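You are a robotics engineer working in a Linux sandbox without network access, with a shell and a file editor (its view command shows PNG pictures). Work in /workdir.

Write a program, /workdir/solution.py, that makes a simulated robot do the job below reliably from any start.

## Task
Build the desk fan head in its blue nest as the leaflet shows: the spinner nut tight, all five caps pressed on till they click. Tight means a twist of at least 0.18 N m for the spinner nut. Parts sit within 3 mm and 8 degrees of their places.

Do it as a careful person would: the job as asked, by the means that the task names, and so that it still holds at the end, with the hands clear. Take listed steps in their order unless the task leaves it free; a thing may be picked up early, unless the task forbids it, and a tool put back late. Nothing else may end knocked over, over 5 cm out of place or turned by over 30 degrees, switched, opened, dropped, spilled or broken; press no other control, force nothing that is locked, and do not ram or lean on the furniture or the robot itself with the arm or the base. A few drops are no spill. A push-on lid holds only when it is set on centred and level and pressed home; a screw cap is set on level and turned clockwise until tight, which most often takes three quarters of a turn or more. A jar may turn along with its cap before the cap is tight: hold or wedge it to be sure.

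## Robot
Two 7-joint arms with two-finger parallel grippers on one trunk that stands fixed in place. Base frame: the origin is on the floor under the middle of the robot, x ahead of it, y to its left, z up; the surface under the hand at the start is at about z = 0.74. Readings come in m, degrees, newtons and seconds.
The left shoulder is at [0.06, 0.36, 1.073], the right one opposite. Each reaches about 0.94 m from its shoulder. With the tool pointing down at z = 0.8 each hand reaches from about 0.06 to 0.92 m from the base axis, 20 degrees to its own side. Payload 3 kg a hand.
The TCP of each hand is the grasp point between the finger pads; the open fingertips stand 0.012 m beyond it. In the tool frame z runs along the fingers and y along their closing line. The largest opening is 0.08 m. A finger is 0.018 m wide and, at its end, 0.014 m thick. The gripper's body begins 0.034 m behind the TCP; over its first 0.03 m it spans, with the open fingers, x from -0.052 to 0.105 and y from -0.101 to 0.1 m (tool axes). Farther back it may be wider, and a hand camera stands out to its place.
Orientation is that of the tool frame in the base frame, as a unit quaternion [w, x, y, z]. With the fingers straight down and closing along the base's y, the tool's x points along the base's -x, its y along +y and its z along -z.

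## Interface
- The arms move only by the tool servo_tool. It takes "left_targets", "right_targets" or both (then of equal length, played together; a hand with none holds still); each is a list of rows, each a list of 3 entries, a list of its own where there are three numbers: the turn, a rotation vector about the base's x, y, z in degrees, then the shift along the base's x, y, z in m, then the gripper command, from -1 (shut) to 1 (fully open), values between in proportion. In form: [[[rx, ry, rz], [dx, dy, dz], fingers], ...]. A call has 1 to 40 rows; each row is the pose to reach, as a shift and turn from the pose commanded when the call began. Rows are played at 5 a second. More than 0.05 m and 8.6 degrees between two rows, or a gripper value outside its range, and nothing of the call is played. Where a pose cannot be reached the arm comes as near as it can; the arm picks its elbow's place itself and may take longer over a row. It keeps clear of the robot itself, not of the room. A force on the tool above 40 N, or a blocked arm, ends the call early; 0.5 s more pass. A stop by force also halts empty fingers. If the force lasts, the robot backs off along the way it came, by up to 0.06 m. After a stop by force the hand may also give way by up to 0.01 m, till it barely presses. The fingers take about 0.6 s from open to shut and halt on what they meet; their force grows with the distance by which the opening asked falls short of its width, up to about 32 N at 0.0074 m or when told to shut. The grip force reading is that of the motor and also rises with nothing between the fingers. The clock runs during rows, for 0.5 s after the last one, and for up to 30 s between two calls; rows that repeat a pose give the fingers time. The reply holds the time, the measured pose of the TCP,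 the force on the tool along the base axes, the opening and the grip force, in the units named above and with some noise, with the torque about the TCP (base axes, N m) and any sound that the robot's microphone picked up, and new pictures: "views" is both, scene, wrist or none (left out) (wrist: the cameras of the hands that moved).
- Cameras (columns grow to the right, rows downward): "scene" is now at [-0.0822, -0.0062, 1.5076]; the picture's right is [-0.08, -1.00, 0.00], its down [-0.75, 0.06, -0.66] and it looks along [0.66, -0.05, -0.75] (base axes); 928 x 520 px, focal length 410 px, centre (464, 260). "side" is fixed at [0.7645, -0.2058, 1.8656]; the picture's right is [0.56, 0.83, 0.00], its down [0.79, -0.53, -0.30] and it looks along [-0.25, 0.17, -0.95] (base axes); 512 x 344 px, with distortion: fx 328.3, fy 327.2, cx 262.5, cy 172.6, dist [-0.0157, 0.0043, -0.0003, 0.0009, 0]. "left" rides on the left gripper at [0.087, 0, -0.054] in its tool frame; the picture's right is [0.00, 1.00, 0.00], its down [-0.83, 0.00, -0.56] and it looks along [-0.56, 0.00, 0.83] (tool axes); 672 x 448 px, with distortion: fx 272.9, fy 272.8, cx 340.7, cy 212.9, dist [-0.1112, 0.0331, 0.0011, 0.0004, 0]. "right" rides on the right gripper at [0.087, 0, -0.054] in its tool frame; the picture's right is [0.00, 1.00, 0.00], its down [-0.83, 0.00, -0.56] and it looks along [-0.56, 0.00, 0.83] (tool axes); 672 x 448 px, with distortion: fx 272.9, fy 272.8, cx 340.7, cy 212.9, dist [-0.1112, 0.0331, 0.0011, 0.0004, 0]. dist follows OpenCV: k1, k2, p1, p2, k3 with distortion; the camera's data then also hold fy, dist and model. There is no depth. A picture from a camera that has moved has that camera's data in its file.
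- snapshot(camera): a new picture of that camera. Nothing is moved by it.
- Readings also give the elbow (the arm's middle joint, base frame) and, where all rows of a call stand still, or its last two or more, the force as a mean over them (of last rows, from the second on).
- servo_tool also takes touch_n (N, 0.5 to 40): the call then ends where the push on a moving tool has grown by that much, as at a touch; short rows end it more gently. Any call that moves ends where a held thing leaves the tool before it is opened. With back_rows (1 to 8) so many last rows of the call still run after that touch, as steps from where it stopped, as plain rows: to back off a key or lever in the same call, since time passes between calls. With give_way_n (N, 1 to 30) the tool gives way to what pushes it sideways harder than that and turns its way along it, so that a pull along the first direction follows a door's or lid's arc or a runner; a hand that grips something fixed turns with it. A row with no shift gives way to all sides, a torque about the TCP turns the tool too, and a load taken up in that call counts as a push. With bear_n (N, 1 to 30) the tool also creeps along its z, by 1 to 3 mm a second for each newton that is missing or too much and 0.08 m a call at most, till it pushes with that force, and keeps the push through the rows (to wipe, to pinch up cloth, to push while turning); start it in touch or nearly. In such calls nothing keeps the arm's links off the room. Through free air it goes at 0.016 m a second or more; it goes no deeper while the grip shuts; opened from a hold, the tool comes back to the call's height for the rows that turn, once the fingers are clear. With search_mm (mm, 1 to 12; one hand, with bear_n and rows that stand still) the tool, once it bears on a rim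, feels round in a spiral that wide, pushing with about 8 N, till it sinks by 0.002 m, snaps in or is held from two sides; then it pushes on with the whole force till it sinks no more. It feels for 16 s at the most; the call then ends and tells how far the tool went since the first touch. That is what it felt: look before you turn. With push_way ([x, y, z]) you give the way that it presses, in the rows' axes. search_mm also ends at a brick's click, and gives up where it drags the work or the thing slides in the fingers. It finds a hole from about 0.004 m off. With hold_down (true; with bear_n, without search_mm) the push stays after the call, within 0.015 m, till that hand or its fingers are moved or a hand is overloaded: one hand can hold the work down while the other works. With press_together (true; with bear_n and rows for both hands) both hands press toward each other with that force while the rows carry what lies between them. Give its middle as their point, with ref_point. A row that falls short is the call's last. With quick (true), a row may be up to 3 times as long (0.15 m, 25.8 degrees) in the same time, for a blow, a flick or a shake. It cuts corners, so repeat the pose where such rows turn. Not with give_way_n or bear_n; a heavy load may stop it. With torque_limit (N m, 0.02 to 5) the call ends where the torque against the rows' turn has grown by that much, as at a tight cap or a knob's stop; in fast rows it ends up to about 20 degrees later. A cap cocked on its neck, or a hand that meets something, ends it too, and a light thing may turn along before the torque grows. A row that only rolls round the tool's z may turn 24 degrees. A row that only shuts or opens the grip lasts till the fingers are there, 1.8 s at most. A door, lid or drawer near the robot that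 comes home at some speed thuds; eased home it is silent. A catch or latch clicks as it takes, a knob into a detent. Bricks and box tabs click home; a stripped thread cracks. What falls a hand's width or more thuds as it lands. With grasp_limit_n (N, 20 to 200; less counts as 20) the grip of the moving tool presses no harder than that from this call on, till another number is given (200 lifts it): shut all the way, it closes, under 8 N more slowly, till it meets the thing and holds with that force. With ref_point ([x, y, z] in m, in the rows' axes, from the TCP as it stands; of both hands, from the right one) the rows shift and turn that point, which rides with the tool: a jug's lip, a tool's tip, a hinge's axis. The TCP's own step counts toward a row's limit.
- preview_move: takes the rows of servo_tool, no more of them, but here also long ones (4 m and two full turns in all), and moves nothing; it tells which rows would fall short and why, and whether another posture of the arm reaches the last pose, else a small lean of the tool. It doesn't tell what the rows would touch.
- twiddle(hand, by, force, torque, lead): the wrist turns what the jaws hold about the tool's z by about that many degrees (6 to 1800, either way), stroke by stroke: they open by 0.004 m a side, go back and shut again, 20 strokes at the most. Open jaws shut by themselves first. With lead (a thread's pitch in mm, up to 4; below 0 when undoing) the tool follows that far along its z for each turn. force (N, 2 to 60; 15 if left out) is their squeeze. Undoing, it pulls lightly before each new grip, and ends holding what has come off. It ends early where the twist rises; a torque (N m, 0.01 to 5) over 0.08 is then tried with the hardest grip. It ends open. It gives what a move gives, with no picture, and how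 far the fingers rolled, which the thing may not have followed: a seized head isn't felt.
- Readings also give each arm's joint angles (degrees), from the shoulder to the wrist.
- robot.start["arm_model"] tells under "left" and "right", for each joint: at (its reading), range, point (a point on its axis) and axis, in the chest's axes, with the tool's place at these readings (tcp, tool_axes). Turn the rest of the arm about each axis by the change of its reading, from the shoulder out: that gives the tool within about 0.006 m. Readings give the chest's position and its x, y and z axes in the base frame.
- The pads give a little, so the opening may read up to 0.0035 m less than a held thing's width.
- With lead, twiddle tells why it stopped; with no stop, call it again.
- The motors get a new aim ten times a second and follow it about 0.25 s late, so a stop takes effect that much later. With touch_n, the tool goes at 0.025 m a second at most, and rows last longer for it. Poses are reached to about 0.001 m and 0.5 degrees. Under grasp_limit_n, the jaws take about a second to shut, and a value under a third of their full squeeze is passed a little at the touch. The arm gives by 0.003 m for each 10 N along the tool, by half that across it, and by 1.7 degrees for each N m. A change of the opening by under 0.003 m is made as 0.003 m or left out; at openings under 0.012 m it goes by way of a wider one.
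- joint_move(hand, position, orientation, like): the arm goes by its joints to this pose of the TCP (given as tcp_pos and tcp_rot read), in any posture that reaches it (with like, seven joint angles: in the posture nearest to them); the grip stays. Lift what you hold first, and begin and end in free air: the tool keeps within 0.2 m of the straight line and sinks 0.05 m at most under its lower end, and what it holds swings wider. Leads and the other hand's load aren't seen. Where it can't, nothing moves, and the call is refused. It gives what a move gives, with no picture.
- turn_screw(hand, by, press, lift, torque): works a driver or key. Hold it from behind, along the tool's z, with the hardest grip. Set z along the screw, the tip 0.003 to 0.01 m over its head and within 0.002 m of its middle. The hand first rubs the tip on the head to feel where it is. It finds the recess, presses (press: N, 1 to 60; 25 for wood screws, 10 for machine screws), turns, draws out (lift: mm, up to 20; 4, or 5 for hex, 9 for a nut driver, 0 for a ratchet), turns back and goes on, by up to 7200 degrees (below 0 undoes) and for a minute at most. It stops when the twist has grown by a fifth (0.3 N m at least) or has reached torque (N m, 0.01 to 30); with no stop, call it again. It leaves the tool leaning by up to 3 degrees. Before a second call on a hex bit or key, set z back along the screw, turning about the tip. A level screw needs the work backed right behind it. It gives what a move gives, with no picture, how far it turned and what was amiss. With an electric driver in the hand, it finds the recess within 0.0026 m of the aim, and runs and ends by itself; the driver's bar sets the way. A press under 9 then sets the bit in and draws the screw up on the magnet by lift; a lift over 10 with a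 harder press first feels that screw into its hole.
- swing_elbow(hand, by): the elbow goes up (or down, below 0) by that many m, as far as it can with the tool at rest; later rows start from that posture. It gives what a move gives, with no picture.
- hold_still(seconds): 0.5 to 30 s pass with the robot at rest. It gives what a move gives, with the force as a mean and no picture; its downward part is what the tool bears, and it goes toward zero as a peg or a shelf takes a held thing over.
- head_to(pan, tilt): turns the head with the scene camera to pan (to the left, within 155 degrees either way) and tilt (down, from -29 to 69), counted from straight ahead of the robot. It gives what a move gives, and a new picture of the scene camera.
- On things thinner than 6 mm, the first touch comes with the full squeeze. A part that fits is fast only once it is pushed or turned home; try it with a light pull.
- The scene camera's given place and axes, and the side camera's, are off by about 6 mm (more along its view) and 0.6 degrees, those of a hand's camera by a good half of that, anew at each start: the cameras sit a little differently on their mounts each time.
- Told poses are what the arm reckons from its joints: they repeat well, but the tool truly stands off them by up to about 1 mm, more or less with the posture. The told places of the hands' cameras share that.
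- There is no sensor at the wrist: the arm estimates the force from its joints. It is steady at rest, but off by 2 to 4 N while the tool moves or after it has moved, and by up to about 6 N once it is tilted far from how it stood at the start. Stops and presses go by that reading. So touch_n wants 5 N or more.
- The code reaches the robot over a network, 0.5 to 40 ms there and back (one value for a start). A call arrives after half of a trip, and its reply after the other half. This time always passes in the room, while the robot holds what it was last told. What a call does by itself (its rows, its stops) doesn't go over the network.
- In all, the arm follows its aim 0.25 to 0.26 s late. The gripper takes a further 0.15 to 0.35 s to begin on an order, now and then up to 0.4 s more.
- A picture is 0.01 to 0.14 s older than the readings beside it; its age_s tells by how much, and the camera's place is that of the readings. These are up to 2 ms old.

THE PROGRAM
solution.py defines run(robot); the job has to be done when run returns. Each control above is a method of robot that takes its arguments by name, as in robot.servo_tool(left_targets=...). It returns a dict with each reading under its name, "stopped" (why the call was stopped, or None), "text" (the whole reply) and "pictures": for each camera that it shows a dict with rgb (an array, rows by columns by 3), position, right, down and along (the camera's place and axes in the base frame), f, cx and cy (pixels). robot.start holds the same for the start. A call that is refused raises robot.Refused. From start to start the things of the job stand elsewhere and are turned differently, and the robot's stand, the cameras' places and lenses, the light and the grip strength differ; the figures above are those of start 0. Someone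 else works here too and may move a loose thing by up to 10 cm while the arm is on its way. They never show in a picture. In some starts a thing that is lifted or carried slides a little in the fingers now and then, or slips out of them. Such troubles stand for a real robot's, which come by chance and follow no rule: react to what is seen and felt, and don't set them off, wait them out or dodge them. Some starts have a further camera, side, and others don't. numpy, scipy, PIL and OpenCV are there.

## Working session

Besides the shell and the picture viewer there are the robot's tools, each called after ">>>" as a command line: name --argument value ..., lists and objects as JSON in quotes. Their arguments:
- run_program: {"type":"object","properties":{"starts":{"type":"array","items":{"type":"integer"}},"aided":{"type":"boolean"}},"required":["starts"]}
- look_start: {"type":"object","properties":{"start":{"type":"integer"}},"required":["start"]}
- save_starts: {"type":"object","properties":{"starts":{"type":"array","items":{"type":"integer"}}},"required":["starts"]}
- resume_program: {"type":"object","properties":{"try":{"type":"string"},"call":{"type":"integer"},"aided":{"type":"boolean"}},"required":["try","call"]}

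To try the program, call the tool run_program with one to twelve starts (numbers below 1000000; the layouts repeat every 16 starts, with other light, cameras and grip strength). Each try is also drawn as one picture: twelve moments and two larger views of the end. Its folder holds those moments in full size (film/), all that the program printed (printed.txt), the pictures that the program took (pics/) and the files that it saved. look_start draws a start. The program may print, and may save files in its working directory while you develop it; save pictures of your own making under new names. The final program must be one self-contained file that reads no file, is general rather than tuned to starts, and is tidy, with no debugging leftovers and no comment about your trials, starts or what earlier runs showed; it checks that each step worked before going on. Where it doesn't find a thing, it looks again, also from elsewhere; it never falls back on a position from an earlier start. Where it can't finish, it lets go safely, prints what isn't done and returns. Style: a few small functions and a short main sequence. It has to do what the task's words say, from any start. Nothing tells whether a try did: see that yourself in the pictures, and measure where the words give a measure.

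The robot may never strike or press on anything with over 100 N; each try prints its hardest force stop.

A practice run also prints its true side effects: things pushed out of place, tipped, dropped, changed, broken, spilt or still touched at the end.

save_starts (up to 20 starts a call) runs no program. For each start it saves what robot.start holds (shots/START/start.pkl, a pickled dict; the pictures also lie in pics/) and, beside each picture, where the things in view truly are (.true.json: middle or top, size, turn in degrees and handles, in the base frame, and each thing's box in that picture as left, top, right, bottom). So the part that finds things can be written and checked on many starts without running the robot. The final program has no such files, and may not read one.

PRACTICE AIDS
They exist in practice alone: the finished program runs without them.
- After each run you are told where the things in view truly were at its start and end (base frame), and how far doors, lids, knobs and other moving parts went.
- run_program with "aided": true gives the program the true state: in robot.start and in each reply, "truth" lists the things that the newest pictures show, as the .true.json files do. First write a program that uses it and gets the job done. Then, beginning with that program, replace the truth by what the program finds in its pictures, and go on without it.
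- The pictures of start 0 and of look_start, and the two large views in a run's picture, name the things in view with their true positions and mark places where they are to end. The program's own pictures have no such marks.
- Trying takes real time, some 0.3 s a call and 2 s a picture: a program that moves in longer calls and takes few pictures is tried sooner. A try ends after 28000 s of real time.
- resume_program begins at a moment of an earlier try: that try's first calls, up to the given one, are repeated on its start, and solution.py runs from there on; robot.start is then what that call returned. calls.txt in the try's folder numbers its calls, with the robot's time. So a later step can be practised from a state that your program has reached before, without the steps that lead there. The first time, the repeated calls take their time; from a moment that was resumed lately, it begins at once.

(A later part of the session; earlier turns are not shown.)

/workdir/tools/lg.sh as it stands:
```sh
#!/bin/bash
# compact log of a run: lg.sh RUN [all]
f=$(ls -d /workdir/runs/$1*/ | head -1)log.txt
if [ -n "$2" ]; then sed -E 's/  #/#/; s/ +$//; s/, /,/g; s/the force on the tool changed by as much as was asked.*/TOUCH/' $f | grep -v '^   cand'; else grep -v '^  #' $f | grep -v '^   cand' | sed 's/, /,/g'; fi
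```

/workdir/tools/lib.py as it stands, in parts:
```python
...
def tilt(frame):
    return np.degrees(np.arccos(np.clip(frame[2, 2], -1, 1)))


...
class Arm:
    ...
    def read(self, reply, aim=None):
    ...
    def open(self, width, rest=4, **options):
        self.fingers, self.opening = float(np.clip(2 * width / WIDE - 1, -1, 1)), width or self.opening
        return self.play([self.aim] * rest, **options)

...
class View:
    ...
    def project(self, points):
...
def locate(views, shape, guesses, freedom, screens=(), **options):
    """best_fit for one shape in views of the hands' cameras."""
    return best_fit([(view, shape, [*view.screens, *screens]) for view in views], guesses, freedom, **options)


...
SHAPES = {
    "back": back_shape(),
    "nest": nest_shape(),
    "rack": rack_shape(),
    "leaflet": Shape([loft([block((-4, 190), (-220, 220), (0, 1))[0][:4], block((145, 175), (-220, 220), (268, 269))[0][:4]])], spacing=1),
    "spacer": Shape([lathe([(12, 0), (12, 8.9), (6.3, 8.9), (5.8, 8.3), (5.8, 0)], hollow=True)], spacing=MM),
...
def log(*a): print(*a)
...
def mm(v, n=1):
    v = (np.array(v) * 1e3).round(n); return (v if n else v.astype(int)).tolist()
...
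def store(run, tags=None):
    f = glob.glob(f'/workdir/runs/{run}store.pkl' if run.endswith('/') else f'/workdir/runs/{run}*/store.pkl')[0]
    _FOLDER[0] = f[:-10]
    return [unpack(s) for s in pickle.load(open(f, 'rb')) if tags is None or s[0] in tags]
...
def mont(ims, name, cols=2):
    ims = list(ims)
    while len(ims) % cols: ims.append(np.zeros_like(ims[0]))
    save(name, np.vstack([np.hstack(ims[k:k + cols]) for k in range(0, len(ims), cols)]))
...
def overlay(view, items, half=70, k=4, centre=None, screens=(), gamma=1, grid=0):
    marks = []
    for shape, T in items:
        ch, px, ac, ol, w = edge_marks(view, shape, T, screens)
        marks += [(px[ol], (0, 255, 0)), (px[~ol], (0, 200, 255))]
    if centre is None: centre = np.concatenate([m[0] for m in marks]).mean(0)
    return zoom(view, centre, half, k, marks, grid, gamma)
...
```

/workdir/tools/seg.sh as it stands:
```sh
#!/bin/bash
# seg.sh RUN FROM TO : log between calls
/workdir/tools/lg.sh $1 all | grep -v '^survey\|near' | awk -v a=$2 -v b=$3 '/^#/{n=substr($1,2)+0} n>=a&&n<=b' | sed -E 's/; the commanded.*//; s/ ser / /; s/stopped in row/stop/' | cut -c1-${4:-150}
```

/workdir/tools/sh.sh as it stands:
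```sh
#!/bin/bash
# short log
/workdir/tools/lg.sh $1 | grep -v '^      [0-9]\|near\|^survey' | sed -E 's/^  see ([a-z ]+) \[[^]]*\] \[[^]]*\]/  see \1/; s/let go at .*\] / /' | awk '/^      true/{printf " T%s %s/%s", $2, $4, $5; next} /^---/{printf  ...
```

```bash
cd /workdir && tools/seg.sh 064_start103 940 962 260; echo; tools/seg.sh 064_start101 220 232 260
```

```text
#940 r t1672 p[555.8,-63.9,892.9] F[-0.9,-0.6,0.5] w12.8
#942 r t1673 p[541.8,-134.6,882.7] F[-1.0,0.5,0.8] w12.8
  load stud cap [-0.2,-0.1,-0.6] [-0.0,-0.1,-0.0] 0.8 w 12.8 tcp [-0.1,0.0,15.3] [179.8,0.1,-179.8]
  base guard [0.0,-0.4,-0.1] [-0.3,-0.0,0.0] 0.78 3 0.5
#944 r t1674 p[541.8,-134.4,882.7] F[-1.3,0.4,0.8] w12.8
#945 r t1677 p[541.3,-134.4,869.3] F[-1.5,-0.5,1.2] w12.8 {'touch_n': 10} stop 11 (right hand): TOUCH
#946 r t1678 p[542.0,-134.4,868.2] F[-3.0,-1.0,0.5] w12.8
#947 r t1678 p[541.9,-134.7,865.9] F[-1.8,-0.2,0.8] w12.8
#948 r t1679 p[542.0,-134.5,865.4] F[-2.3,0.0,1.3] w12.8
#949 r t1680 p[542.0,-134.5,865.0] F[-1.5,-0.3,2.6] w12.8 {'touch_n': 10}
  sink -0.2 [0.2,-0.3]
#950 r t1682 p[541.7,-134.7,863.7] F[-1.3,0.2,0.6] w18.7
#951 r t1683 p[542.6,-134.4,875.6] F[0.0,-0.8,-0.4] w18.7
#952 r t1684 p[542.1,-134.3,905.8] F[0.2,0.5,0.4] w18.7
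  seated stud cap [0.3,-0.2,1.0] [0.0,0.0,0.4] 0.87
#954 r t1686 p[542.2,-134.3,905.7] F[0.2,0.5,0.3] w0.0
#955 r t1688 p[542.3,-134.1,889.1] F[-2.1,-0.1,0.5] w0.0
#956 r t1690 p[542.6,-133.8,875.8] F[-0.8,0.3,0.8] w0.0 {'touch_n': 6} heard: snap | stop 8 (right hand): TOUCH
#957 r t1690 p[542.7,-133.8,875.7] F[-1.9,-0.3,4.9] w0.0
#958 r t1691 p[542.6,-133.8,875.7] F[-1.3,0.1,3.1] w0.0
  click True 135.7
#959 r t1692 p[543.0,-134.0,897.1] F[-1.2,0.5,-1.7] w0.0
#960 r t1694 p[543.0,-134.0,897.1] F[-1.3,0.5,-1.7] w18.9
#961 r t1695 p[541.7,-133.8,906.0] F[-0.3,0.9,0.0] w18.9
  seated stud cap [0.2,-0.3,1.1] [-0.0,-0.2,0.4] 0.85
--- call 962 t 1695
TAKE stud cap right 1.0 setting_grips guard [472.4,-387.0,755.9] [180.0,-8.0,-180.0]

#220 joi r t394 p[754.5,-120.0,990.8] F[-0.2,-1.2,-1.2] w22.4
#221 r t395 p[754.1,-121.0,930.2] F[1.4,0.5,0.7] w22.4
#222 r t398 p[753.9,-120.8,881.8] F[-0.2,-0.1,-0.5] w22.4 {'touch_n': 10}
#223 r t399 p[706.9,-66.3,892.1] F[0.6,1.0,0.1] w22.4
#225 r t401 p[754.3,-121.0,881.9] F[0.5,0.4,-0.5] w22.4
#226 r t402 p[685.7,-143.4,891.7] F[0.7,0.4,0.5] w22.4
#228 r t404 p[753.7,-120.6,881.7] F[0.6,0.4,-0.1] w22.4
  load spacer [0.1,0.0,-0.1] [0.0,-0.2,-0.0] 0.67 w 22.4 tcp [0.2,-0.1,13.6] [180.0,0.4,-179.9]
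  base back [0.4,0.4,-1.8] [0.0,0.0,0.0] 0.75 3 0.4
#230 r t405 p[754.9,-120.7,882.1] F[0.8,0.4,-0.3] w22.4
#231 r t411 p[754.9,-120.1,823.6] F[1.2,0.9,0.6] w12.9 {'touch_n': 6} stop 31 (right hand): the held thing left the tool
#232 r t412 p[754.8,-120.2,823.6] F[0.6,0.5,2.7] w10.6
```

View /workdir/runs/064_start106/film.png

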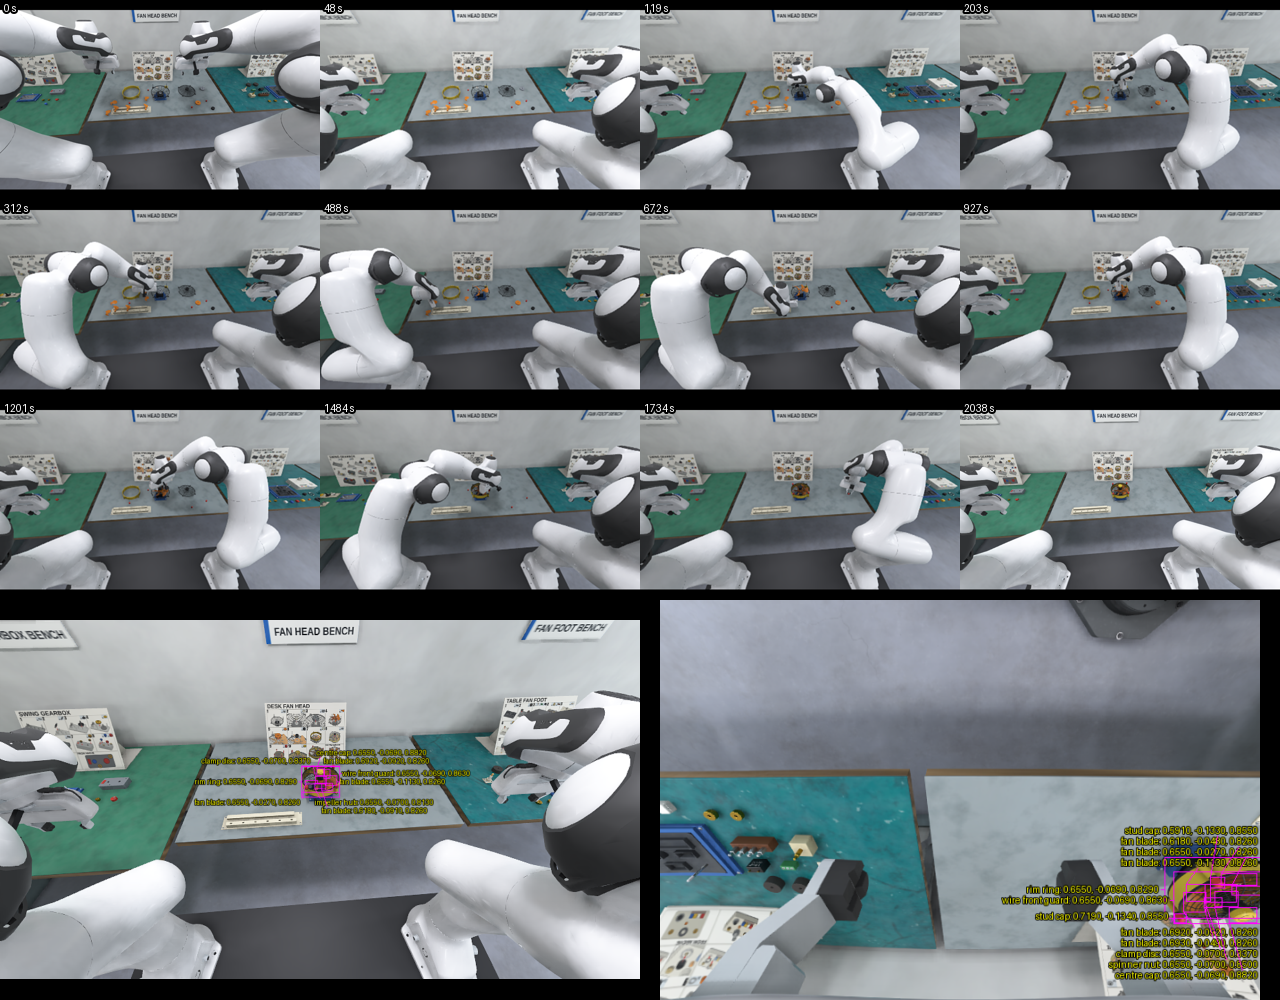

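```bash
cd /workdir && python3 - <<'E'
import re,glob,collections
D=collections.defaultdict(list)
for f in sorted(glob.glob('runs/0[4-6]*/log.txt')):
    if f[5:8] not in('045','051','052','060','063','064'): continue
    kind=None;L=open(f).read().split('\n')
    for i,l in enumerate(L):
        m=re.match(r'  load (\w+(?: cap)?) ',l)
        if m: kind=m.group(1)
        if 'heard: snap' in l:
            o=re.search(r"w([\d.]+) (\{.*?\})?",l); 
            how=('held ' if float(o[1])>5 else '')+str(o[2])
            s=[x for x in L[i:i+25] if x.startswith('  seated')]
            z=eval(re.search(r'\[.*?\]',s[0])[0])[2] if s else None
            D[kind,how].append(z)
for k,v in D.items(): print(k,len(v),v[-14:])
E
```

```text
('stud cap', "{'bear_n': 15, 'push_way': [0, 0, -1]}") 80 [-0.3, -0.1, 0.8, 0.5, 0.3, 0.7, 0.6, 1.1, 0.1, 0.2, 0.8, -0.2, 0.5, 0.6]
('stud cap', "{'bear_n': 22, 'push_way': [0, 0, -1]}") 135 [0.7, 0.7, 1.3, 0.4, 0.6, -0.2, 0.4, 0.0, 0.8, -0.3, 0.7, 0.7, 0.7, -0.3]
('stud cap', "{'touch_n': 6}") 4 [0.5, 1.0, 0.8, 1.1]
('centre cap', "{'bear_n': 15, 'push_way': [0, 0, -1]}") 16 [1.0, 1.3, 1.3, 1.5, 1.2, 1.4, 0.9, 1.0, 1.4, 1.3, 1.0, 0.9, 0.7, 1.3]
('stud cap', "{'bear_n': 28, 'push_way': [0, 0, -1]}") 4 [-0.1, -0.4, 0.7, -0.3]
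('stud cap', "held {'bear_n': 8, 'search_mm': 3.5, 'push_way': [0, 0, -1]}") 3 [0.5, -0.1, -0.1]
('centre cap', "{'bear_n': 22, 'push_way': [0, 0, -1]}") 37 [0.8, 1.3, 1.3, 0.5, 0.9, 1.3, 1.3, 1.4, 0.8, 0.5, 1.1, 1.4, 0.4, 0.8]
('stud cap', "{'bear_n': 30, 'push_way': [0, 0, -1]}") 1 [-0.4]
('centre cap', "held {'touch_n': 6}") 2 [1.3, 0.9]
('centre cap', "held {'bear_n': 8, 'search_mm': 3.5, 'push_way': [0, 0, -1]}") 1 [1.3]
```

```bash
cd /workdir && grep -n -A9 "'touch_n': 6} heard: snap" runs/0[4-6]*/log.txt | grep -v "^--" | grep -E "snap|seated|true|click" | cut -c1-190; grep -A3 "w0.0 {'touch_n': 6}" runs/064_start103/log.txt | cut -c1-130
```

```text
runs/045_start48/log.txt:1167:  #989 ser l t1780 p[539.4, -5.7, 876.2] F[-0.1, 0.2, 3.9] w0.0 {'touch_n': 6} heard: snap | stopped in row 4 (left hand): the force on the tool changed by as m
runs/045_start48/log.txt-1168-  click True 136.2
runs/045_start48/log.txt-1172-  seated stud cap [-0.4,0.4,0.5] [-0.0,-0.4,-0.1] 0.88
runs/045_start48/log.txt-1173-      true [-0.2, 0.5, -1.2] tilt 0 0
runs/045_start52/log.txt:1353:  #1151 ser l t2079 p[539.8, -4.0, 875.4] F[1.0, -0.1, 1.4] w0.0 {'touch_n': 6} heard: snap | stopped in row 4 (left hand): the force on the tool changed by as 
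runs/045_start52/log.txt-1354-  click True 135.4
runs/045_start52/log.txt-1358-  seated stud cap [0.4,0.3,1.0] [-0.1,0.1,-0.2] 0.89
runs/045_start52/log.txt-1359-      true [-0.6, -0.1, -0.6] tilt 0 0
runs/045_start54/log.txt:1019:  #875 ser r t1566 p[587.6, 53.4, 874.0] F[1.9, 1.0, 8.1] w0.0 {'touch_n': 6} heard: snap | stopped in row 4 (right hand): the force on the tool changed by as m
runs/045_start54/log.txt-1020-  click True 134.0
runs/045_start54/log.txt-1024-  seated stud cap [0.1,1.6,0.8] [-0.2,-0.0,-0.1] 0.85
runs/045_start54/log.txt-1025-      true [-1.5, -0.5, -0.7] tilt 0 0
runs/045_start54/log.txt:1359:  #1170 ser r t2000 p[655.2, -20.2, 891.6] F[0.4, -1.2, -5.7] w32.2 {'touch_n': 6} heard: snap | stopped in row 12 (right hand): the force on the tool changed b
runs/045_start54/log.txt-1366-  seated centre cap [0.7,-0.5,1.3] [0.0,-0.2,0.1] 0.93
runs/063_start89/log.txt:1971:  #1693 ser r t2995 p[654.7, -20.3, 891.6] F[-0.3, 0.4, -1.5] w33.1 {'touch_n': 6} heard: snap | stopped in row 3 (right hand): the force on the tool changed by
runs/063_start89/log.txt-1978-  seated centre cap [0.4,-0.1,0.9] [-0.0,0.1,0.1] 0.95
runs/064_start103/log.txt:1010:  #956 ser r t1690 p[542.6, -133.8, 875.8] F[-0.8, 0.3, 0.8] w0.0 {'touch_n': 6} heard: snap | stopped in row 8 (right hand): the force on the tool changed by 
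runs/064_start103/log.txt-1013-  click True 135.7
runs/064_start103/log.txt-1017-  seated stud cap [0.2,-0.3,1.1] [-0.0,-0.2,0.4] 0.85
  #856 ser l t1534 p[671.1, -135.9, 875.8] F[-1.0, -0.6, 4.1] w0.0 {'touch_n': 6} stopped in row 8 (left hand): the force on the t
  #857 ser l t1535 p[669.8, -134.7, 875.8] F[-0.4, -1.5, 4.5] w0.0  
  #858 ser l t1536 p[669.9, -134.8, 875.8] F[-1.4, -0.9, 3.7] w0.0  
  #859 ser l t1538 p[671.5, -136.4, 873.0] F[2.3, -2.1, 14.5] w0.0 {'bear_n': 15, 'push_way': [0, 0, -1]} heard: snap
--
  #904 ser r t1612 p[542.0, -5.7, 875.7] F[-2.5, 0.4, 1.2] w0.0 {'touch_n': 6} stopped in row 8 (right hand): the force on the too
  #905 ser r t1613 p[542.0, -6.6, 875.6] F[-2.2, 2.4, 4.3] w0.0  
  #906 ser r t1614 p[542.1, -6.5, 875.6] F[-2.2, 1.4, 3.1] w0.0  
  #907 ser r t1616 p[541.6, -4.1, 874.0] F[-6.3, 2.7, 14.3] w0.0 {'bear_n': 15, 'push_way': [0, 0, -1]} 
--
  #956 ser r t1690 p[542.6, -133.8, 875.8] F[-0.8, 0.3, 0.8] w0.0 {'touch_n': 6} heard: snap | stopped in row 8 (right hand): the 
  #957 ser r t1690 p[542.7, -133.8, 875.7] F[-1.9, -0.3, 4.9] w0.0  
  #958 ser r t1691 p[542.6, -133.8, 875.7] F[-1.3, 0.1, 3.1] w0.0  
  click True 135.7
--
  #1004 ser r t1756 p[671.4, -4.9, 875.6] F[-0.9, 0.5, 2.5] w0.0 {'touch_n': 6} stopped in row 8 (right hand): the force on the to
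  #1005 ser r t1757 p[670.2, -5.2, 875.4] F[1.3, 0.7, 4.2] w0.0  
  #1006 ser r t1757 p[670.3, -5.1, 875.4] F[-0.3, 0.5, 3.2] w0.0  
  #1007 ser r t1759 p[672.4, -2.8, 872.5] F[2.6, 3.3, 13.7] w0.0 {'bear_n': 15, 'push_way': [0, 0, -1]} heard: snap
--
  #1051 ser r t1822 p[605.5, -70.4, 900.5] F[-0.5, 0.4, 0.9] w0.0 {'touch_n': 6} stopped in row 8 (right hand): the force on the t
  #1052 ser r t1823 p[605.5, -70.5, 900.4] F[-1.0, 1.6, 4.3] w0.0  
  #1053 ser r t1824 p[605.4, -70.5, 900.5] F[-0.7, 0.4, 1.1] w0.0  
  #1054 ser r t1826 p[606.3, -70.2, 900.5] F[-5.1, -2.9, 16.0] w0.0 {'bear_n': 15, 'push_way': [0, 0, -1]} 
```

```bash
cd /workdir/tools && cat > v1.py <<'E'
from lib import *
A=store('064_start103',['base','seated'])
S=[s for s in A if s[1] in('guard','stud cap','centre cap')]
caps=[s[3] for s in S if s[1]=='stud cap'][1::2]
ims=[]
for s in S[-9:]:
    out=[]
    for c in caps:
        f,a=locate(s[2],SHAPES['stud cap'],[c],(1,1,2,2,2,2))
        out.append(f"{mm(f[:3,3])} t{tilt(f):.0f} {a:.2f}")
    print(s[0],s[1],[v.call for v in s[2]],*out)
for s in (S[-6],S[-3]):
    for v in s[2]: ims.append(overlay(v,[(SHAPES['stud cap'],caps[2])],40,5,v.project(caps[2][:3,3])))
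mont(ims,'a.png',3)
E
python3 v1.py; ls ../runs/064_start103/film
```

```text
base guard [938, 941, 943] [669.2, -134.5, 847.9] t1 0.89 [541.9, -6.1, 848.0] t1 0.94 [542.3, -134.5, 850.0] t0 0.09 [669.4, -6.2, 845.8] t0 0.27
seated stud cap [953] [670.2, -134.0, 847.4] t1 0.92 [541.5, -6.4, 847.8] t1 0.93 [541.9, -134.5, 849.7] t1 0.87 [669.6, -6.2, 846.8] t1 0.09
seated stud cap [962] [670.3, -134.0, 847.4] t1 0.94 [541.5, -6.5, 847.8] t1 0.92 [541.9, -134.6, 849.7] t1 0.82 [669.8, -6.5, 846.8] t0 0.12
base guard [990, 993, 995] [670.1, -134.6, 847.3] t0 0.87 [541.5, -6.6, 848.6] t0 0.86 [542.3, -134.2, 848.9] t0 0.00 [669.9, -6.0, 847.6] t0 0.11
seated stud cap [1001] [669.9, -134.3, 847.8] t0 0.87 [541.5, -6.3, 848.5] t1 0.90 [542.3, -134.2, 848.9] t0 0.00 [669.8, -5.7, 848.0] t1 0.82
seated stud cap [1011] [669.0, -134.8, 847.6] t0 0.89 [541.2, -6.2, 848.4] t1 0.90 [542.3, -134.2, 848.9] t0 0.00 [669.7, -6.2, 846.8] t1 0.80
base guard [1037, 1040, 1042] [668.1, -135.3, 848.5] t0 0.87 [541.3, -7.3, 848.8] t0 0.90 [540.9, -134.7, 850.0] t0 0.83 [668.4, -7.3, 848.2] t0 0.95
seated centre cap [1048] [668.5, -135.4, 848.0] t1 0.88 [541.1, -7.0, 848.1] t1 0.92 [542.4, -134.2, 848.4] t0 0.71 [668.8, -7.3, 848.0] t0 0.94
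seated centre cap [1059] [668.6, -135.3, 848.1] t1 0.89 [541.1, -7.0, 848.2] t1 0.91 [542.4, -134.3, 848.8] t0 0.71 [668.8, -7.1, 848.0] t0 0.94
00_0s.png
01_45s.png
02_114s.png
03_194s.png
04_276s.png
05_432s.png
06_604s.png
07_879s.png
08_1029s.png
09_1320s.png
10_1554s.png
11_1845s.png
```

View /workdir/tmp/a.png

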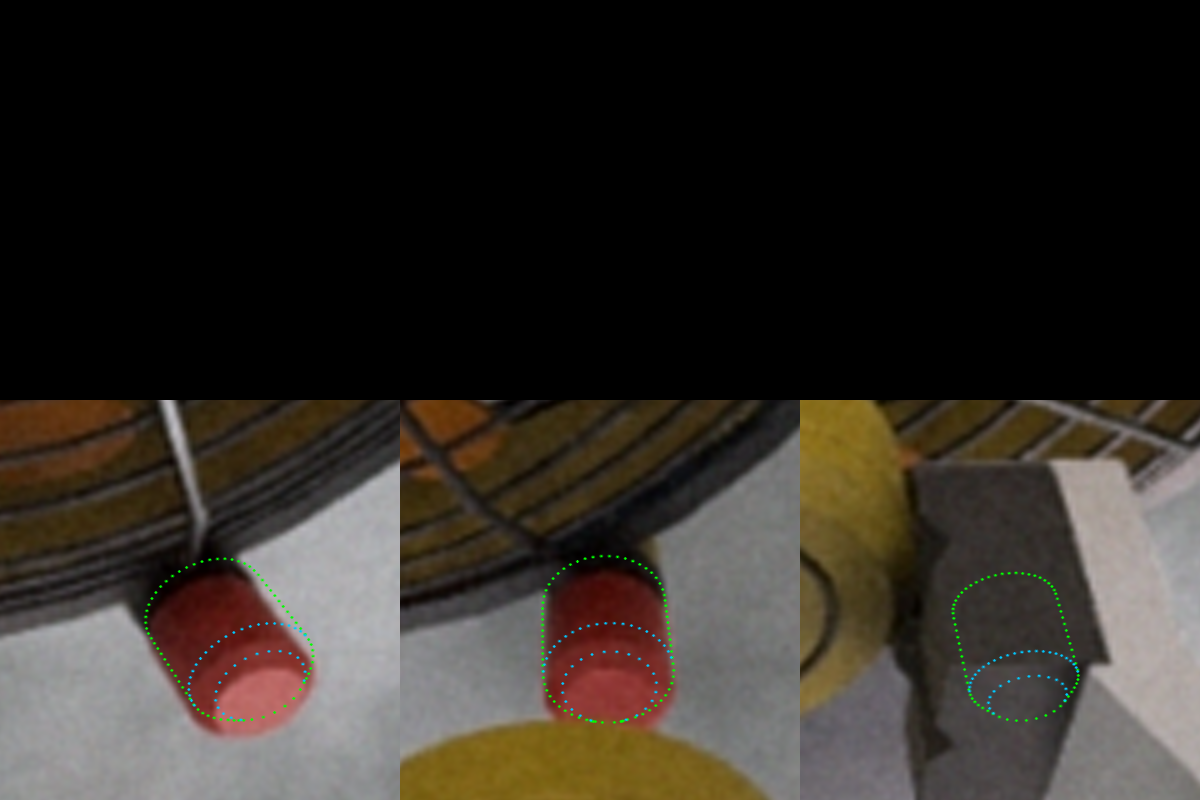

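```bash
cd /workdir && tools/sh.sh 064_start100 | cut -c1-200 | head -60; grep -m3 "^survey" runs/064_start101/log.txt | cut -c1-900; grep "cand spacer" runs/064_start100/log.txt | head -40
```

```text
mount left [89.4,1.0,-53.6] [90.2,0.3,-34.1] 0.96
mount right [84.2,-0.3,-51.4] [89.9,-0.2,-34.2] 0.96
 spot spacer [418.2,-131.1,745.0] 0.32
 spot spacer [496.2,-2.1,745.0] 0.31
 spot spacer [415.2,-149.1,745.0] 0.28
 tracked spacer [] 0 3
 spot spacer [492.2,-0.1,745.0] 0.16
 tracked spacer [491.2,18.8,746.4] [90.5,71.6,179.5] 0.2 3
 tracked spacer [] 0 3
FAILED no spacer can be taken
 spot spacer [493.2,-2.1,745.0] 0.36
 spot spacer [412.2,-143.1,745.0] 0.3
 spot spacer [554.2,-43.2,796.9] 0.27
 spot spacer [489.2,-0.1,745.0] 0.18
 tracked spacer [488.1,9.3,747.1] [126.3,53.3,30.7] 0.27 3
 tracked spacer [] 0 3
 tracked spacer [] 0 3
FAILED no spacer can be taken
 spot spacer [409.2,-122.1,745.0] 0.31
 spot spacer [547.2,183.9,745.0] 0.3
 spot spacer [553.2,105.9,745.0] 0.28
 tracked spacer [] 0 3
 tracked spacer [] 0 3
 tracked spacer [] 0 3
#216 |TAKE back left 0.0 any None lean 0.0
 see back 0.77 0.91 3 [604.8,-70.0,740.3] [-0.0,0.0,-0.0] | shut 7.3 [5.2,9.7]
 load back [0.8,0.1,-0.6] [-0.0,-0.4,0.0] 0.76 w 7.3 tcp [-0.2,-0.0,100.0] [15.0,0.5,-179.9] |PUT lean 0.5 | short 1.7
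 lies [729.4,21.7,732.4] [-0.2,-0.0,-0.0] 1.0 1.0
 fan [('[727.8,22.3,730.8] [0.2,0.0,0.0]',np.float64(0.7)),('[728.8,21.9,737.1] [-0.0,0.0,-0.0]',np.float64(0.51)),('[395.7,182.3,728.3] [35.2,-0.0,-0.0]',np.float64(0.1)),('[394.0,182.6,738.8] [35.8,
 spot spacer [568.2,114.9,745.0] 0.32
 spot spacer [523.2,-113.1,745.0] 0.32
 spot spacer [418.2,-140.1,745.0] 0.29
 tracked spacer [] 0 3
 tracked spacer [] 0 3
 tracked spacer [] 0 3
#315 |TAKE back right 0.1 setting nest lean 0.0
 see back 0.74 0.85 3 [728.3,21.9,731.3] [-0.1,0.0,0.0] | shut 7.3 [5.2,9.7]
 load back [0.8,0.2,-0.0] [0.0,-0.1,0.1] 0.71 w 7.3 tcp [0.1,0.2,100.5] [15.1,-0.1,179.9]
 load back [0.0,-0.1,-0.1] [-0.0,0.0,-0.0] 0.72 w 7.3 tcp [0.1,0.2,100.6] [15.1,-0.1,180.0]
 base nest [-1.3,-0.1,0.8] [-0.1,-0.0,-0.0] 0.72 3 0.0 | sink -1.3 [1.0,-0.3]
 seated back [0.8,-0.2,-1.2] [0.1,0.1,0.1] 0.88
#353 |TAKE blade left 3.9 any None lean 12.0
 see blade 0.81 0.89 3 [584.7,74.4,750.1] [-37.1,4.3,-63.1] | shut 54.3 [24.8,69.2]
FAILED the fingers did not get hold of the blade
 spot spacer [466.2,375.9,745.0] 0.36
 spot spacer [487.2,-5.1,745.0] 0.35
 spot spacer [415.2,-143.1,745.0] 0.28
 tracked spacer [] 0 3
 spot spacer [486.2,-18.1,745.0] 0.11
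 tracked spacer [495.6,-33.7,741.5] [153.3,67.5,-4.1] 0.15 3
 tracked spacer [] 0 3
#436 |TAKE blade right 4.3 any None lean -12.0
 see blade 0.73 0.64 3 [589.0,74.3,749.4] [-39.8,6.4,-60.5] | shut 61.3 [24.9,69.2] |PUT lean 0.0 | short -0.1
 lies [739.7,-525.3,749.2] [152.8,16.4,-44.7] 0.99 1.0
#470 |TAKE spacer right 1.5 setting back lean -8.0
 see spacer 0.7 0.42 3 [597.2,58.2,738.7] [-0.0,-0.0,0.0] | shut 23.0 [21.5,26.0]
 load spacer [-0.2,-0.0,-0.2] [-0.0,1.0,0.0] 0.65 w 23.0 tcp [-0.1,0.0,14.9] [179.9,-6.9,-180.0]
 load spacer [0.0,0.0,-0.0] [0.0,0.3,-0.0] 0.66 w 23.0 tcp [-0.2,-0.0,14.9] [179.9,-6.7,180.0]
 base back [1.6,0.6,-1.5] [0.2,-0.0,0.0] 0.82 3 0.2 | sink -1.0 [0.3,-0.0]
survey [('nest', [755, -122, 740]), ('leaflet', [975, -25, 740]), ('rack', [616, 140, 738]), ('back', [755, -122, 740]), ('ring', [789, 183, 739]), ('guard', [837, -492, 739]), ('disc', [621, -608, 738]), ('hub', [615, -324, 739]), ('nut', [879, -105, 738]), ('spacer', [831, -279, 740]), ('centre cap', [605, -492, 739]), ('stud cap', [596, -253, 739]), ('stud cap', [561, -165, 740]), ('stud cap', [605, -165, 740]), ('stud cap', [714, -245, 739]), ('blade', [545, 41, 749]), ('blade', [706, -323, 749]), ('blade', [708, 48, 749]), ('blade', [810, 10, 748]), ('blade', [709, 350, 749]), ('blade', [596, 65, 761])]
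survey [('nest', [755, -122, 740]), ('leaflet', [975, -21, 740]), ('rack', [616, 140, 739]), ('back', [746, -676, 731]), ('ring', [788, 183, 739]), ('guard', [837, -492, 739]), ('disc', [621, -608, 739]), ('hub', [615, -324, 738]), ('nut', [920, -55, 738]), ('spacer', [831, -279, 739]), ('centre cap', [605, -492, 739]), ('stud cap', [596, -253, 740]), ('stud cap', [561, -165, 740]), ('stud cap', [714, -245, 740]), ('stud cap', [605, -166, 740]), ('blade', [685, -391, 749]), ('blade', [708, 48, 750]), ('blade', [544, 41, 749]), ('blade', [706, -323, 749]), ('blade', [709, 350, 749]), ('blade', [596, 65, 761])]
survey [('nest', [755, -121, 741]), ('leaflet', [975, -25, 740]), ('rack', [616, 140, 739]), ('back', [755, -121, 739]), ('ring', [789, 183, 739]), ('guard', [837, -492, 739]), ('disc', [621, -608, 739]), ('hub', [615, -324, 739]), ('nut', [920, -55, 739]), ('centre cap', [605, -492, 739]), ('stud cap', [596, -253, 739]), ('stud cap', [605, -166, 739]), ('stud cap', [560, -165, 739]), ('stud cap', [714, -245, 739]), ('blade', [685, -391, 749]), ('blade', [545, 41, 750]), ('blade', [708, 48, 748]), ('blade', [706, -323, 749]), ('blade', [709, 350, 749]), ('blade', [596, 65, 762])]
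   cand spacer [596.4,57.9,740.6] [-0.0,-0.0,-0.0] 0.23 0.45
   cand spacer [532.7,-142.9,740.0] [-0.0,0.0,-0.0] 0.21 0.17
   cand spacer [395.5,265.7,740.2] [0.0,-0.0,0.0] 0.18 0.07
   cand spacer [395.0,284.0,740.1] [0.0,-0.0,-0.0] 0.17 0.07
   cand spacer [596.4,57.9,740.6] [-0.0,-0.0,-0.0] 0.23 0.45
   cand spacer [532.7,-142.9,740.0] [-0.0,0.0,-0.0] 0.21 0.17
   cand spacer [395.5,265.7,740.2] [0.0,-0.0,0.0] 0.18 0.07
   cand spacer [395.0,284.0,740.1] [0.0,-0.0,-0.0] 0.17 0.07
   cand spacer [596.4,57.8,739.9] [-0.0,-0.0,-0.0] 0.21 0.47
   cand spacer [394.9,291.2,740.2] [0.0,-0.0,-0.0] 0.19 0.08
   cand spacer [520.8,-151.5,740.0] [-0.0,-0.0,-0.0] 0.17 0.12
   cand spacer [400.5,-227.5,739.8] [0.0,0.0,-0.0] 0.14 0.15
   cand spacer [596.4,57.8,739.9] [-0.0,-0.0,-0.0] 0.21 0.47
   cand spacer [394.9,291.2,740.2] [0.0,-0.0,-0.0] 0.19 0.08
   cand spacer [520.8,-151.5,740.0] [-0.0,-0.0,-0.0] 0.17 0.12
   cand spacer [400.5,-227.5,739.8] [0.0,0.0,-0.0] 0.14 0.15
   cand spacer [596.4,57.5,740.1] [-0.0,-0.0,-0.0] 0.18 0.46
   cand spacer [395.4,285.9,740.2] [0.0,-0.0,0.0] 0.16 0.08
   cand spacer [395.3,266.2,740.2] [0.0,-0.0,-0.0] 0.15 0.08
   cand spacer [395.4,300.7,740.1] [0.0,-0.0,0.0] 0.15 0.09
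   cand spacer [596.4,57.5,740.1] [-0.0,-0.0,-0.0] 0.18 0.46
   cand spacer [395.4,285.9,740.2] [0.0,-0.0,0.0] 0.16 0.08
   cand spacer [395.3,266.2,740.2] [0.0,-0.0,-0.0] 0.15 0.08
   cand spacer [395.4,300.7,740.1] [0.0,-0.0,0.0] 0.15 0.09
   cand spacer [596.2,57.3,738.8] [0.0,-0.0,0.0] 0.28 0.47
   cand spacer [394.9,264.4,740.1] [0.0,-0.0,0.0] 0.15 0.08
   cand spacer [395.1,-277.7,740.2] [0.0,-0.0,-0.0] 0.14 0.08
   cand spacer [635.9,376.2,739.7] [-0.0,0.0,0.0] 0.14 0.13
   cand spacer [596.2,57.3,738.8] [0.0,-0.0,0.0] 0.28 0.47
   cand spacer [394.9,264.4,740.1] [0.0,-0.0,0.0] 0.15 0.08
   cand spacer [395.1,-277.7,740.2] [0.0,-0.0,-0.0] 0.14 0.08
   cand spacer [635.9,376.2,739.7] [-0.0,0.0,0.0] 0.14 0.13
   cand spacer [596.0,57.9,739.4] [0.0,-0.0,-0.0] 0.19 0.53
   cand spacer [394.5,302.1,740.1] [0.0,-0.0,-0.0] 0.18 0.07
   cand spacer [394.7,287.5,740.2] [0.0,-0.0,0.0] 0.18 0.06
   cand spacer [394.7,269.7,740.1] [0.0,-0.0,0.0] 0.17 0.06
   cand spacer [596.0,57.9,739.4] [0.0,-0.0,-0.0] 0.19 0.53
   cand spacer [394.5,302.1,740.1] [0.0,-0.0,-0.0] 0.18 0.07
   cand spacer [394.7,287.5,740.2] [0.0,-0.0,0.0] 0.18 0.06
   cand spacer [394.7,269.7,740.1] [0.0,-0.0,0.0] 0.17 0.06
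```

```bash
cd /workdir && cat > tools/s12.py <<'E'
import re,glob,collections,numpy as np
R=collections.defaultdict(list)
for f in sorted(glob.glob('runs/0[3-9]*/log.txt')):
    if f[5:8] not in('045','051','052','060','063','064'): continue
    T=open(f).read()
    seen=[(m[1],np.array(eval(m[3]))) for m in re.finditer(r'^  see ([a-z ]+) \[.*?\] \[.*?\] (\S+) \S+ \d+ (\[.*?\])',T,re.M) if float(m[2])>0.5]
    for m in set(re.findall(r'cand ([a-z ]+) (\[.*?\]) \[.*?\] (\S+) (\S+)',T)):
        p=np.array(eval(m[1])); s,a=float(m[2]),float(m[3])
        if m[0] in('rack','back','leaflet','blade'): continue
        true=any(k==m[0] and np.linalg.norm((q-p)[:2])<8 for k,q in seen)
        R[m[0],true].append((a,s,f[5:-8]))
for k in sorted({k for k,_ in R}):
    t=sorted(R[k,True],key=lambda e:e[0]+e[1])[:5]; fl=sorted(R[k,False],reverse=True); fl=[e for e in fl if e[0]<0.6][:14]
    print(k,len(R[k,True]),len(R[k,False]),'\n  T',[(a,s,r[9:]) for a,s,r in t],'\n  F',[(a,s,r[9:]) for a,s,r in fl])
E
python3 tools/s12.py
```

```text
centre cap 166 127 
  T [(0.28, 0.51, '94'), (0.11, 0.86, '94'), (0.69, 0.58, '87'), (0.6, 0.69, '87'), (0.7, 0.59, '87')] 
  F [(0.59, 0.75, '73'), (0.51, 0.93, '69')]
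disc 133 131 
  T [(0.52, 0.92, '91'), (0.66, 0.92, '68'), (0.69, 0.92, '89'), (0.71, 0.92, '68'), (0.72, 0.92, '108')] 
  F [(0.25, 0.43, '72'), (0.25, 0.41, '72'), (0.24, 0.35, '72'), (0.21, 0.5, '72'), (0.12, 0.3, '72'), (0.07, 0.18, '72'), (0.06, 0.19, '72'), (0.06, 0.16, '72'), (0.06, 0.12, '72'), (0.04, 0.16, '72'), (0.04, 0.1, '72'), (0.04, 0.1, '72'), (0.04, 0.08, '72'), (0.03, 0.15, '72')]
guard 141 129 
  T [(0.75, 0.57, '91'), (0.72, 0.62, '61'), (0.75, 0.61, '74'), (0.73, 0.67, '54'), (0.8, 0.6, '90')] 
  F []
hub 78 92 
  T [(0.87, 0.5, '61'), (0.86, 0.55, '60'), (0.92, 0.5, '69'), (0.82, 0.63, '81'), (0.96, 0.5, '69')] 
  F [(0.48, 0.2, '69'), (0.47, 0.24, '69'), (0.3, 0.23, '69'), (0.3, 0.21, '69'), (0.26, 0.2, '69'), (0.25, 0.25, '101'), (0.24, 0.25, '101'), (0.24, 0.25, '101'), (0.24, 0.24, '101'), (0.24, 0.24, '101'), (0.23, 0.25, '101'), (0.23, 0.21, '69'), (0.23, 0.19, '69'), (0.22, 0.24, '101')]
nut 142 125 
  T [(0.48, 0.59, '88'), (0.81, 0.48, '61'), (0.8, 0.52, '61'), (0.82, 0.52, '66'), (0.74, 0.64, '51')] 
  F [(0.33, 0.57, '82'), (0.29, 0.41, '49'), (0.28, 0.36, '61'), (0.24, 0.42, '61'), (0.22, 0.53, '96'), (0.22, 0.36, '61'), (0.18, 0.48, '88'), (0.16, 0.41, '49'), (0.15, 0.61, '59'), (0.14, 0.54, '59'), (0.14, 0.48, '88'), (0.13, 0.6, '59'), (0.13, 0.52, '88'), (0.12, 0.52, '75')]
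ring 149 187 
  T [(0.69, 0.45, '89'), (0.63, 0.53, '91'), (0.71, 0.46, '58'), (0.84, 0.34, '58'), (0.55, 0.64, '104')] 
  F [(0.11, 0.11, '58'), (0.09, 0.11, '84'), (0.09, 0.1, '84'), (0.09, 0.09, '68'), (0.09, 0.09, '58'), (0.09, 0.08, '68'), (0.08, 0.09, '84'), (0.07, 0.13, '72'), (0.07, 0.11, '72'), (0.07, 0.11, '58'), (0.07, 0.1, '89'), (0.07, 0.1, '84'), (0.07, 0.09, '84'), (0.07, 0.09, '84')]
spacer 79 123 
  T [(0.12, 0.21, '58'), (0.13, 0.23, '58'), (0.17, 0.3, '58'), (0.27, 0.27, '58'), (0.31, 0.27, '58')] 
  F [(0.41, 0.13, '58'), (0.26, 0.17, '58'), (0.22, 0.16, '68'), (0.18, 0.16, '52'), (0.18, 0.09, '101'), (0.18, 0.09, '69'), (0.17, 0.21, '100'), (0.17, 0.08, '101'), (0.16, 0.11, '101'), (0.16, 0.1, '101'), (0.16, 0.09, '101'), (0.16, 0.08, '101'), (0.16, 0.08, '101'), (0.15, 0.22, '68')]
stud cap 653 453 
  T [(0.11, 0.95, '106'), (0.45, 0.68, '107'), (0.58, 0.62, '75'), (0.53, 0.84, '91'), (0.63, 0.75, '75')] 
  F [(0.59, 0.89, '65'), (0.59, 0.86, '65'), (0.59, 0.32, '59'), (0.58, 0.69, '59'), (0.57, 0.92, '81'), (0.57, 0.9, '65'), (0.57, 0.62, '59'), (0.47, 0.99, '81'), (0.44, 0.62, '91'), (0.38, 0.84, '81'), (0.36, 1.0, '81'), (0.36, 0.97, '81'), (0.12, 0.87, '81')]
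```

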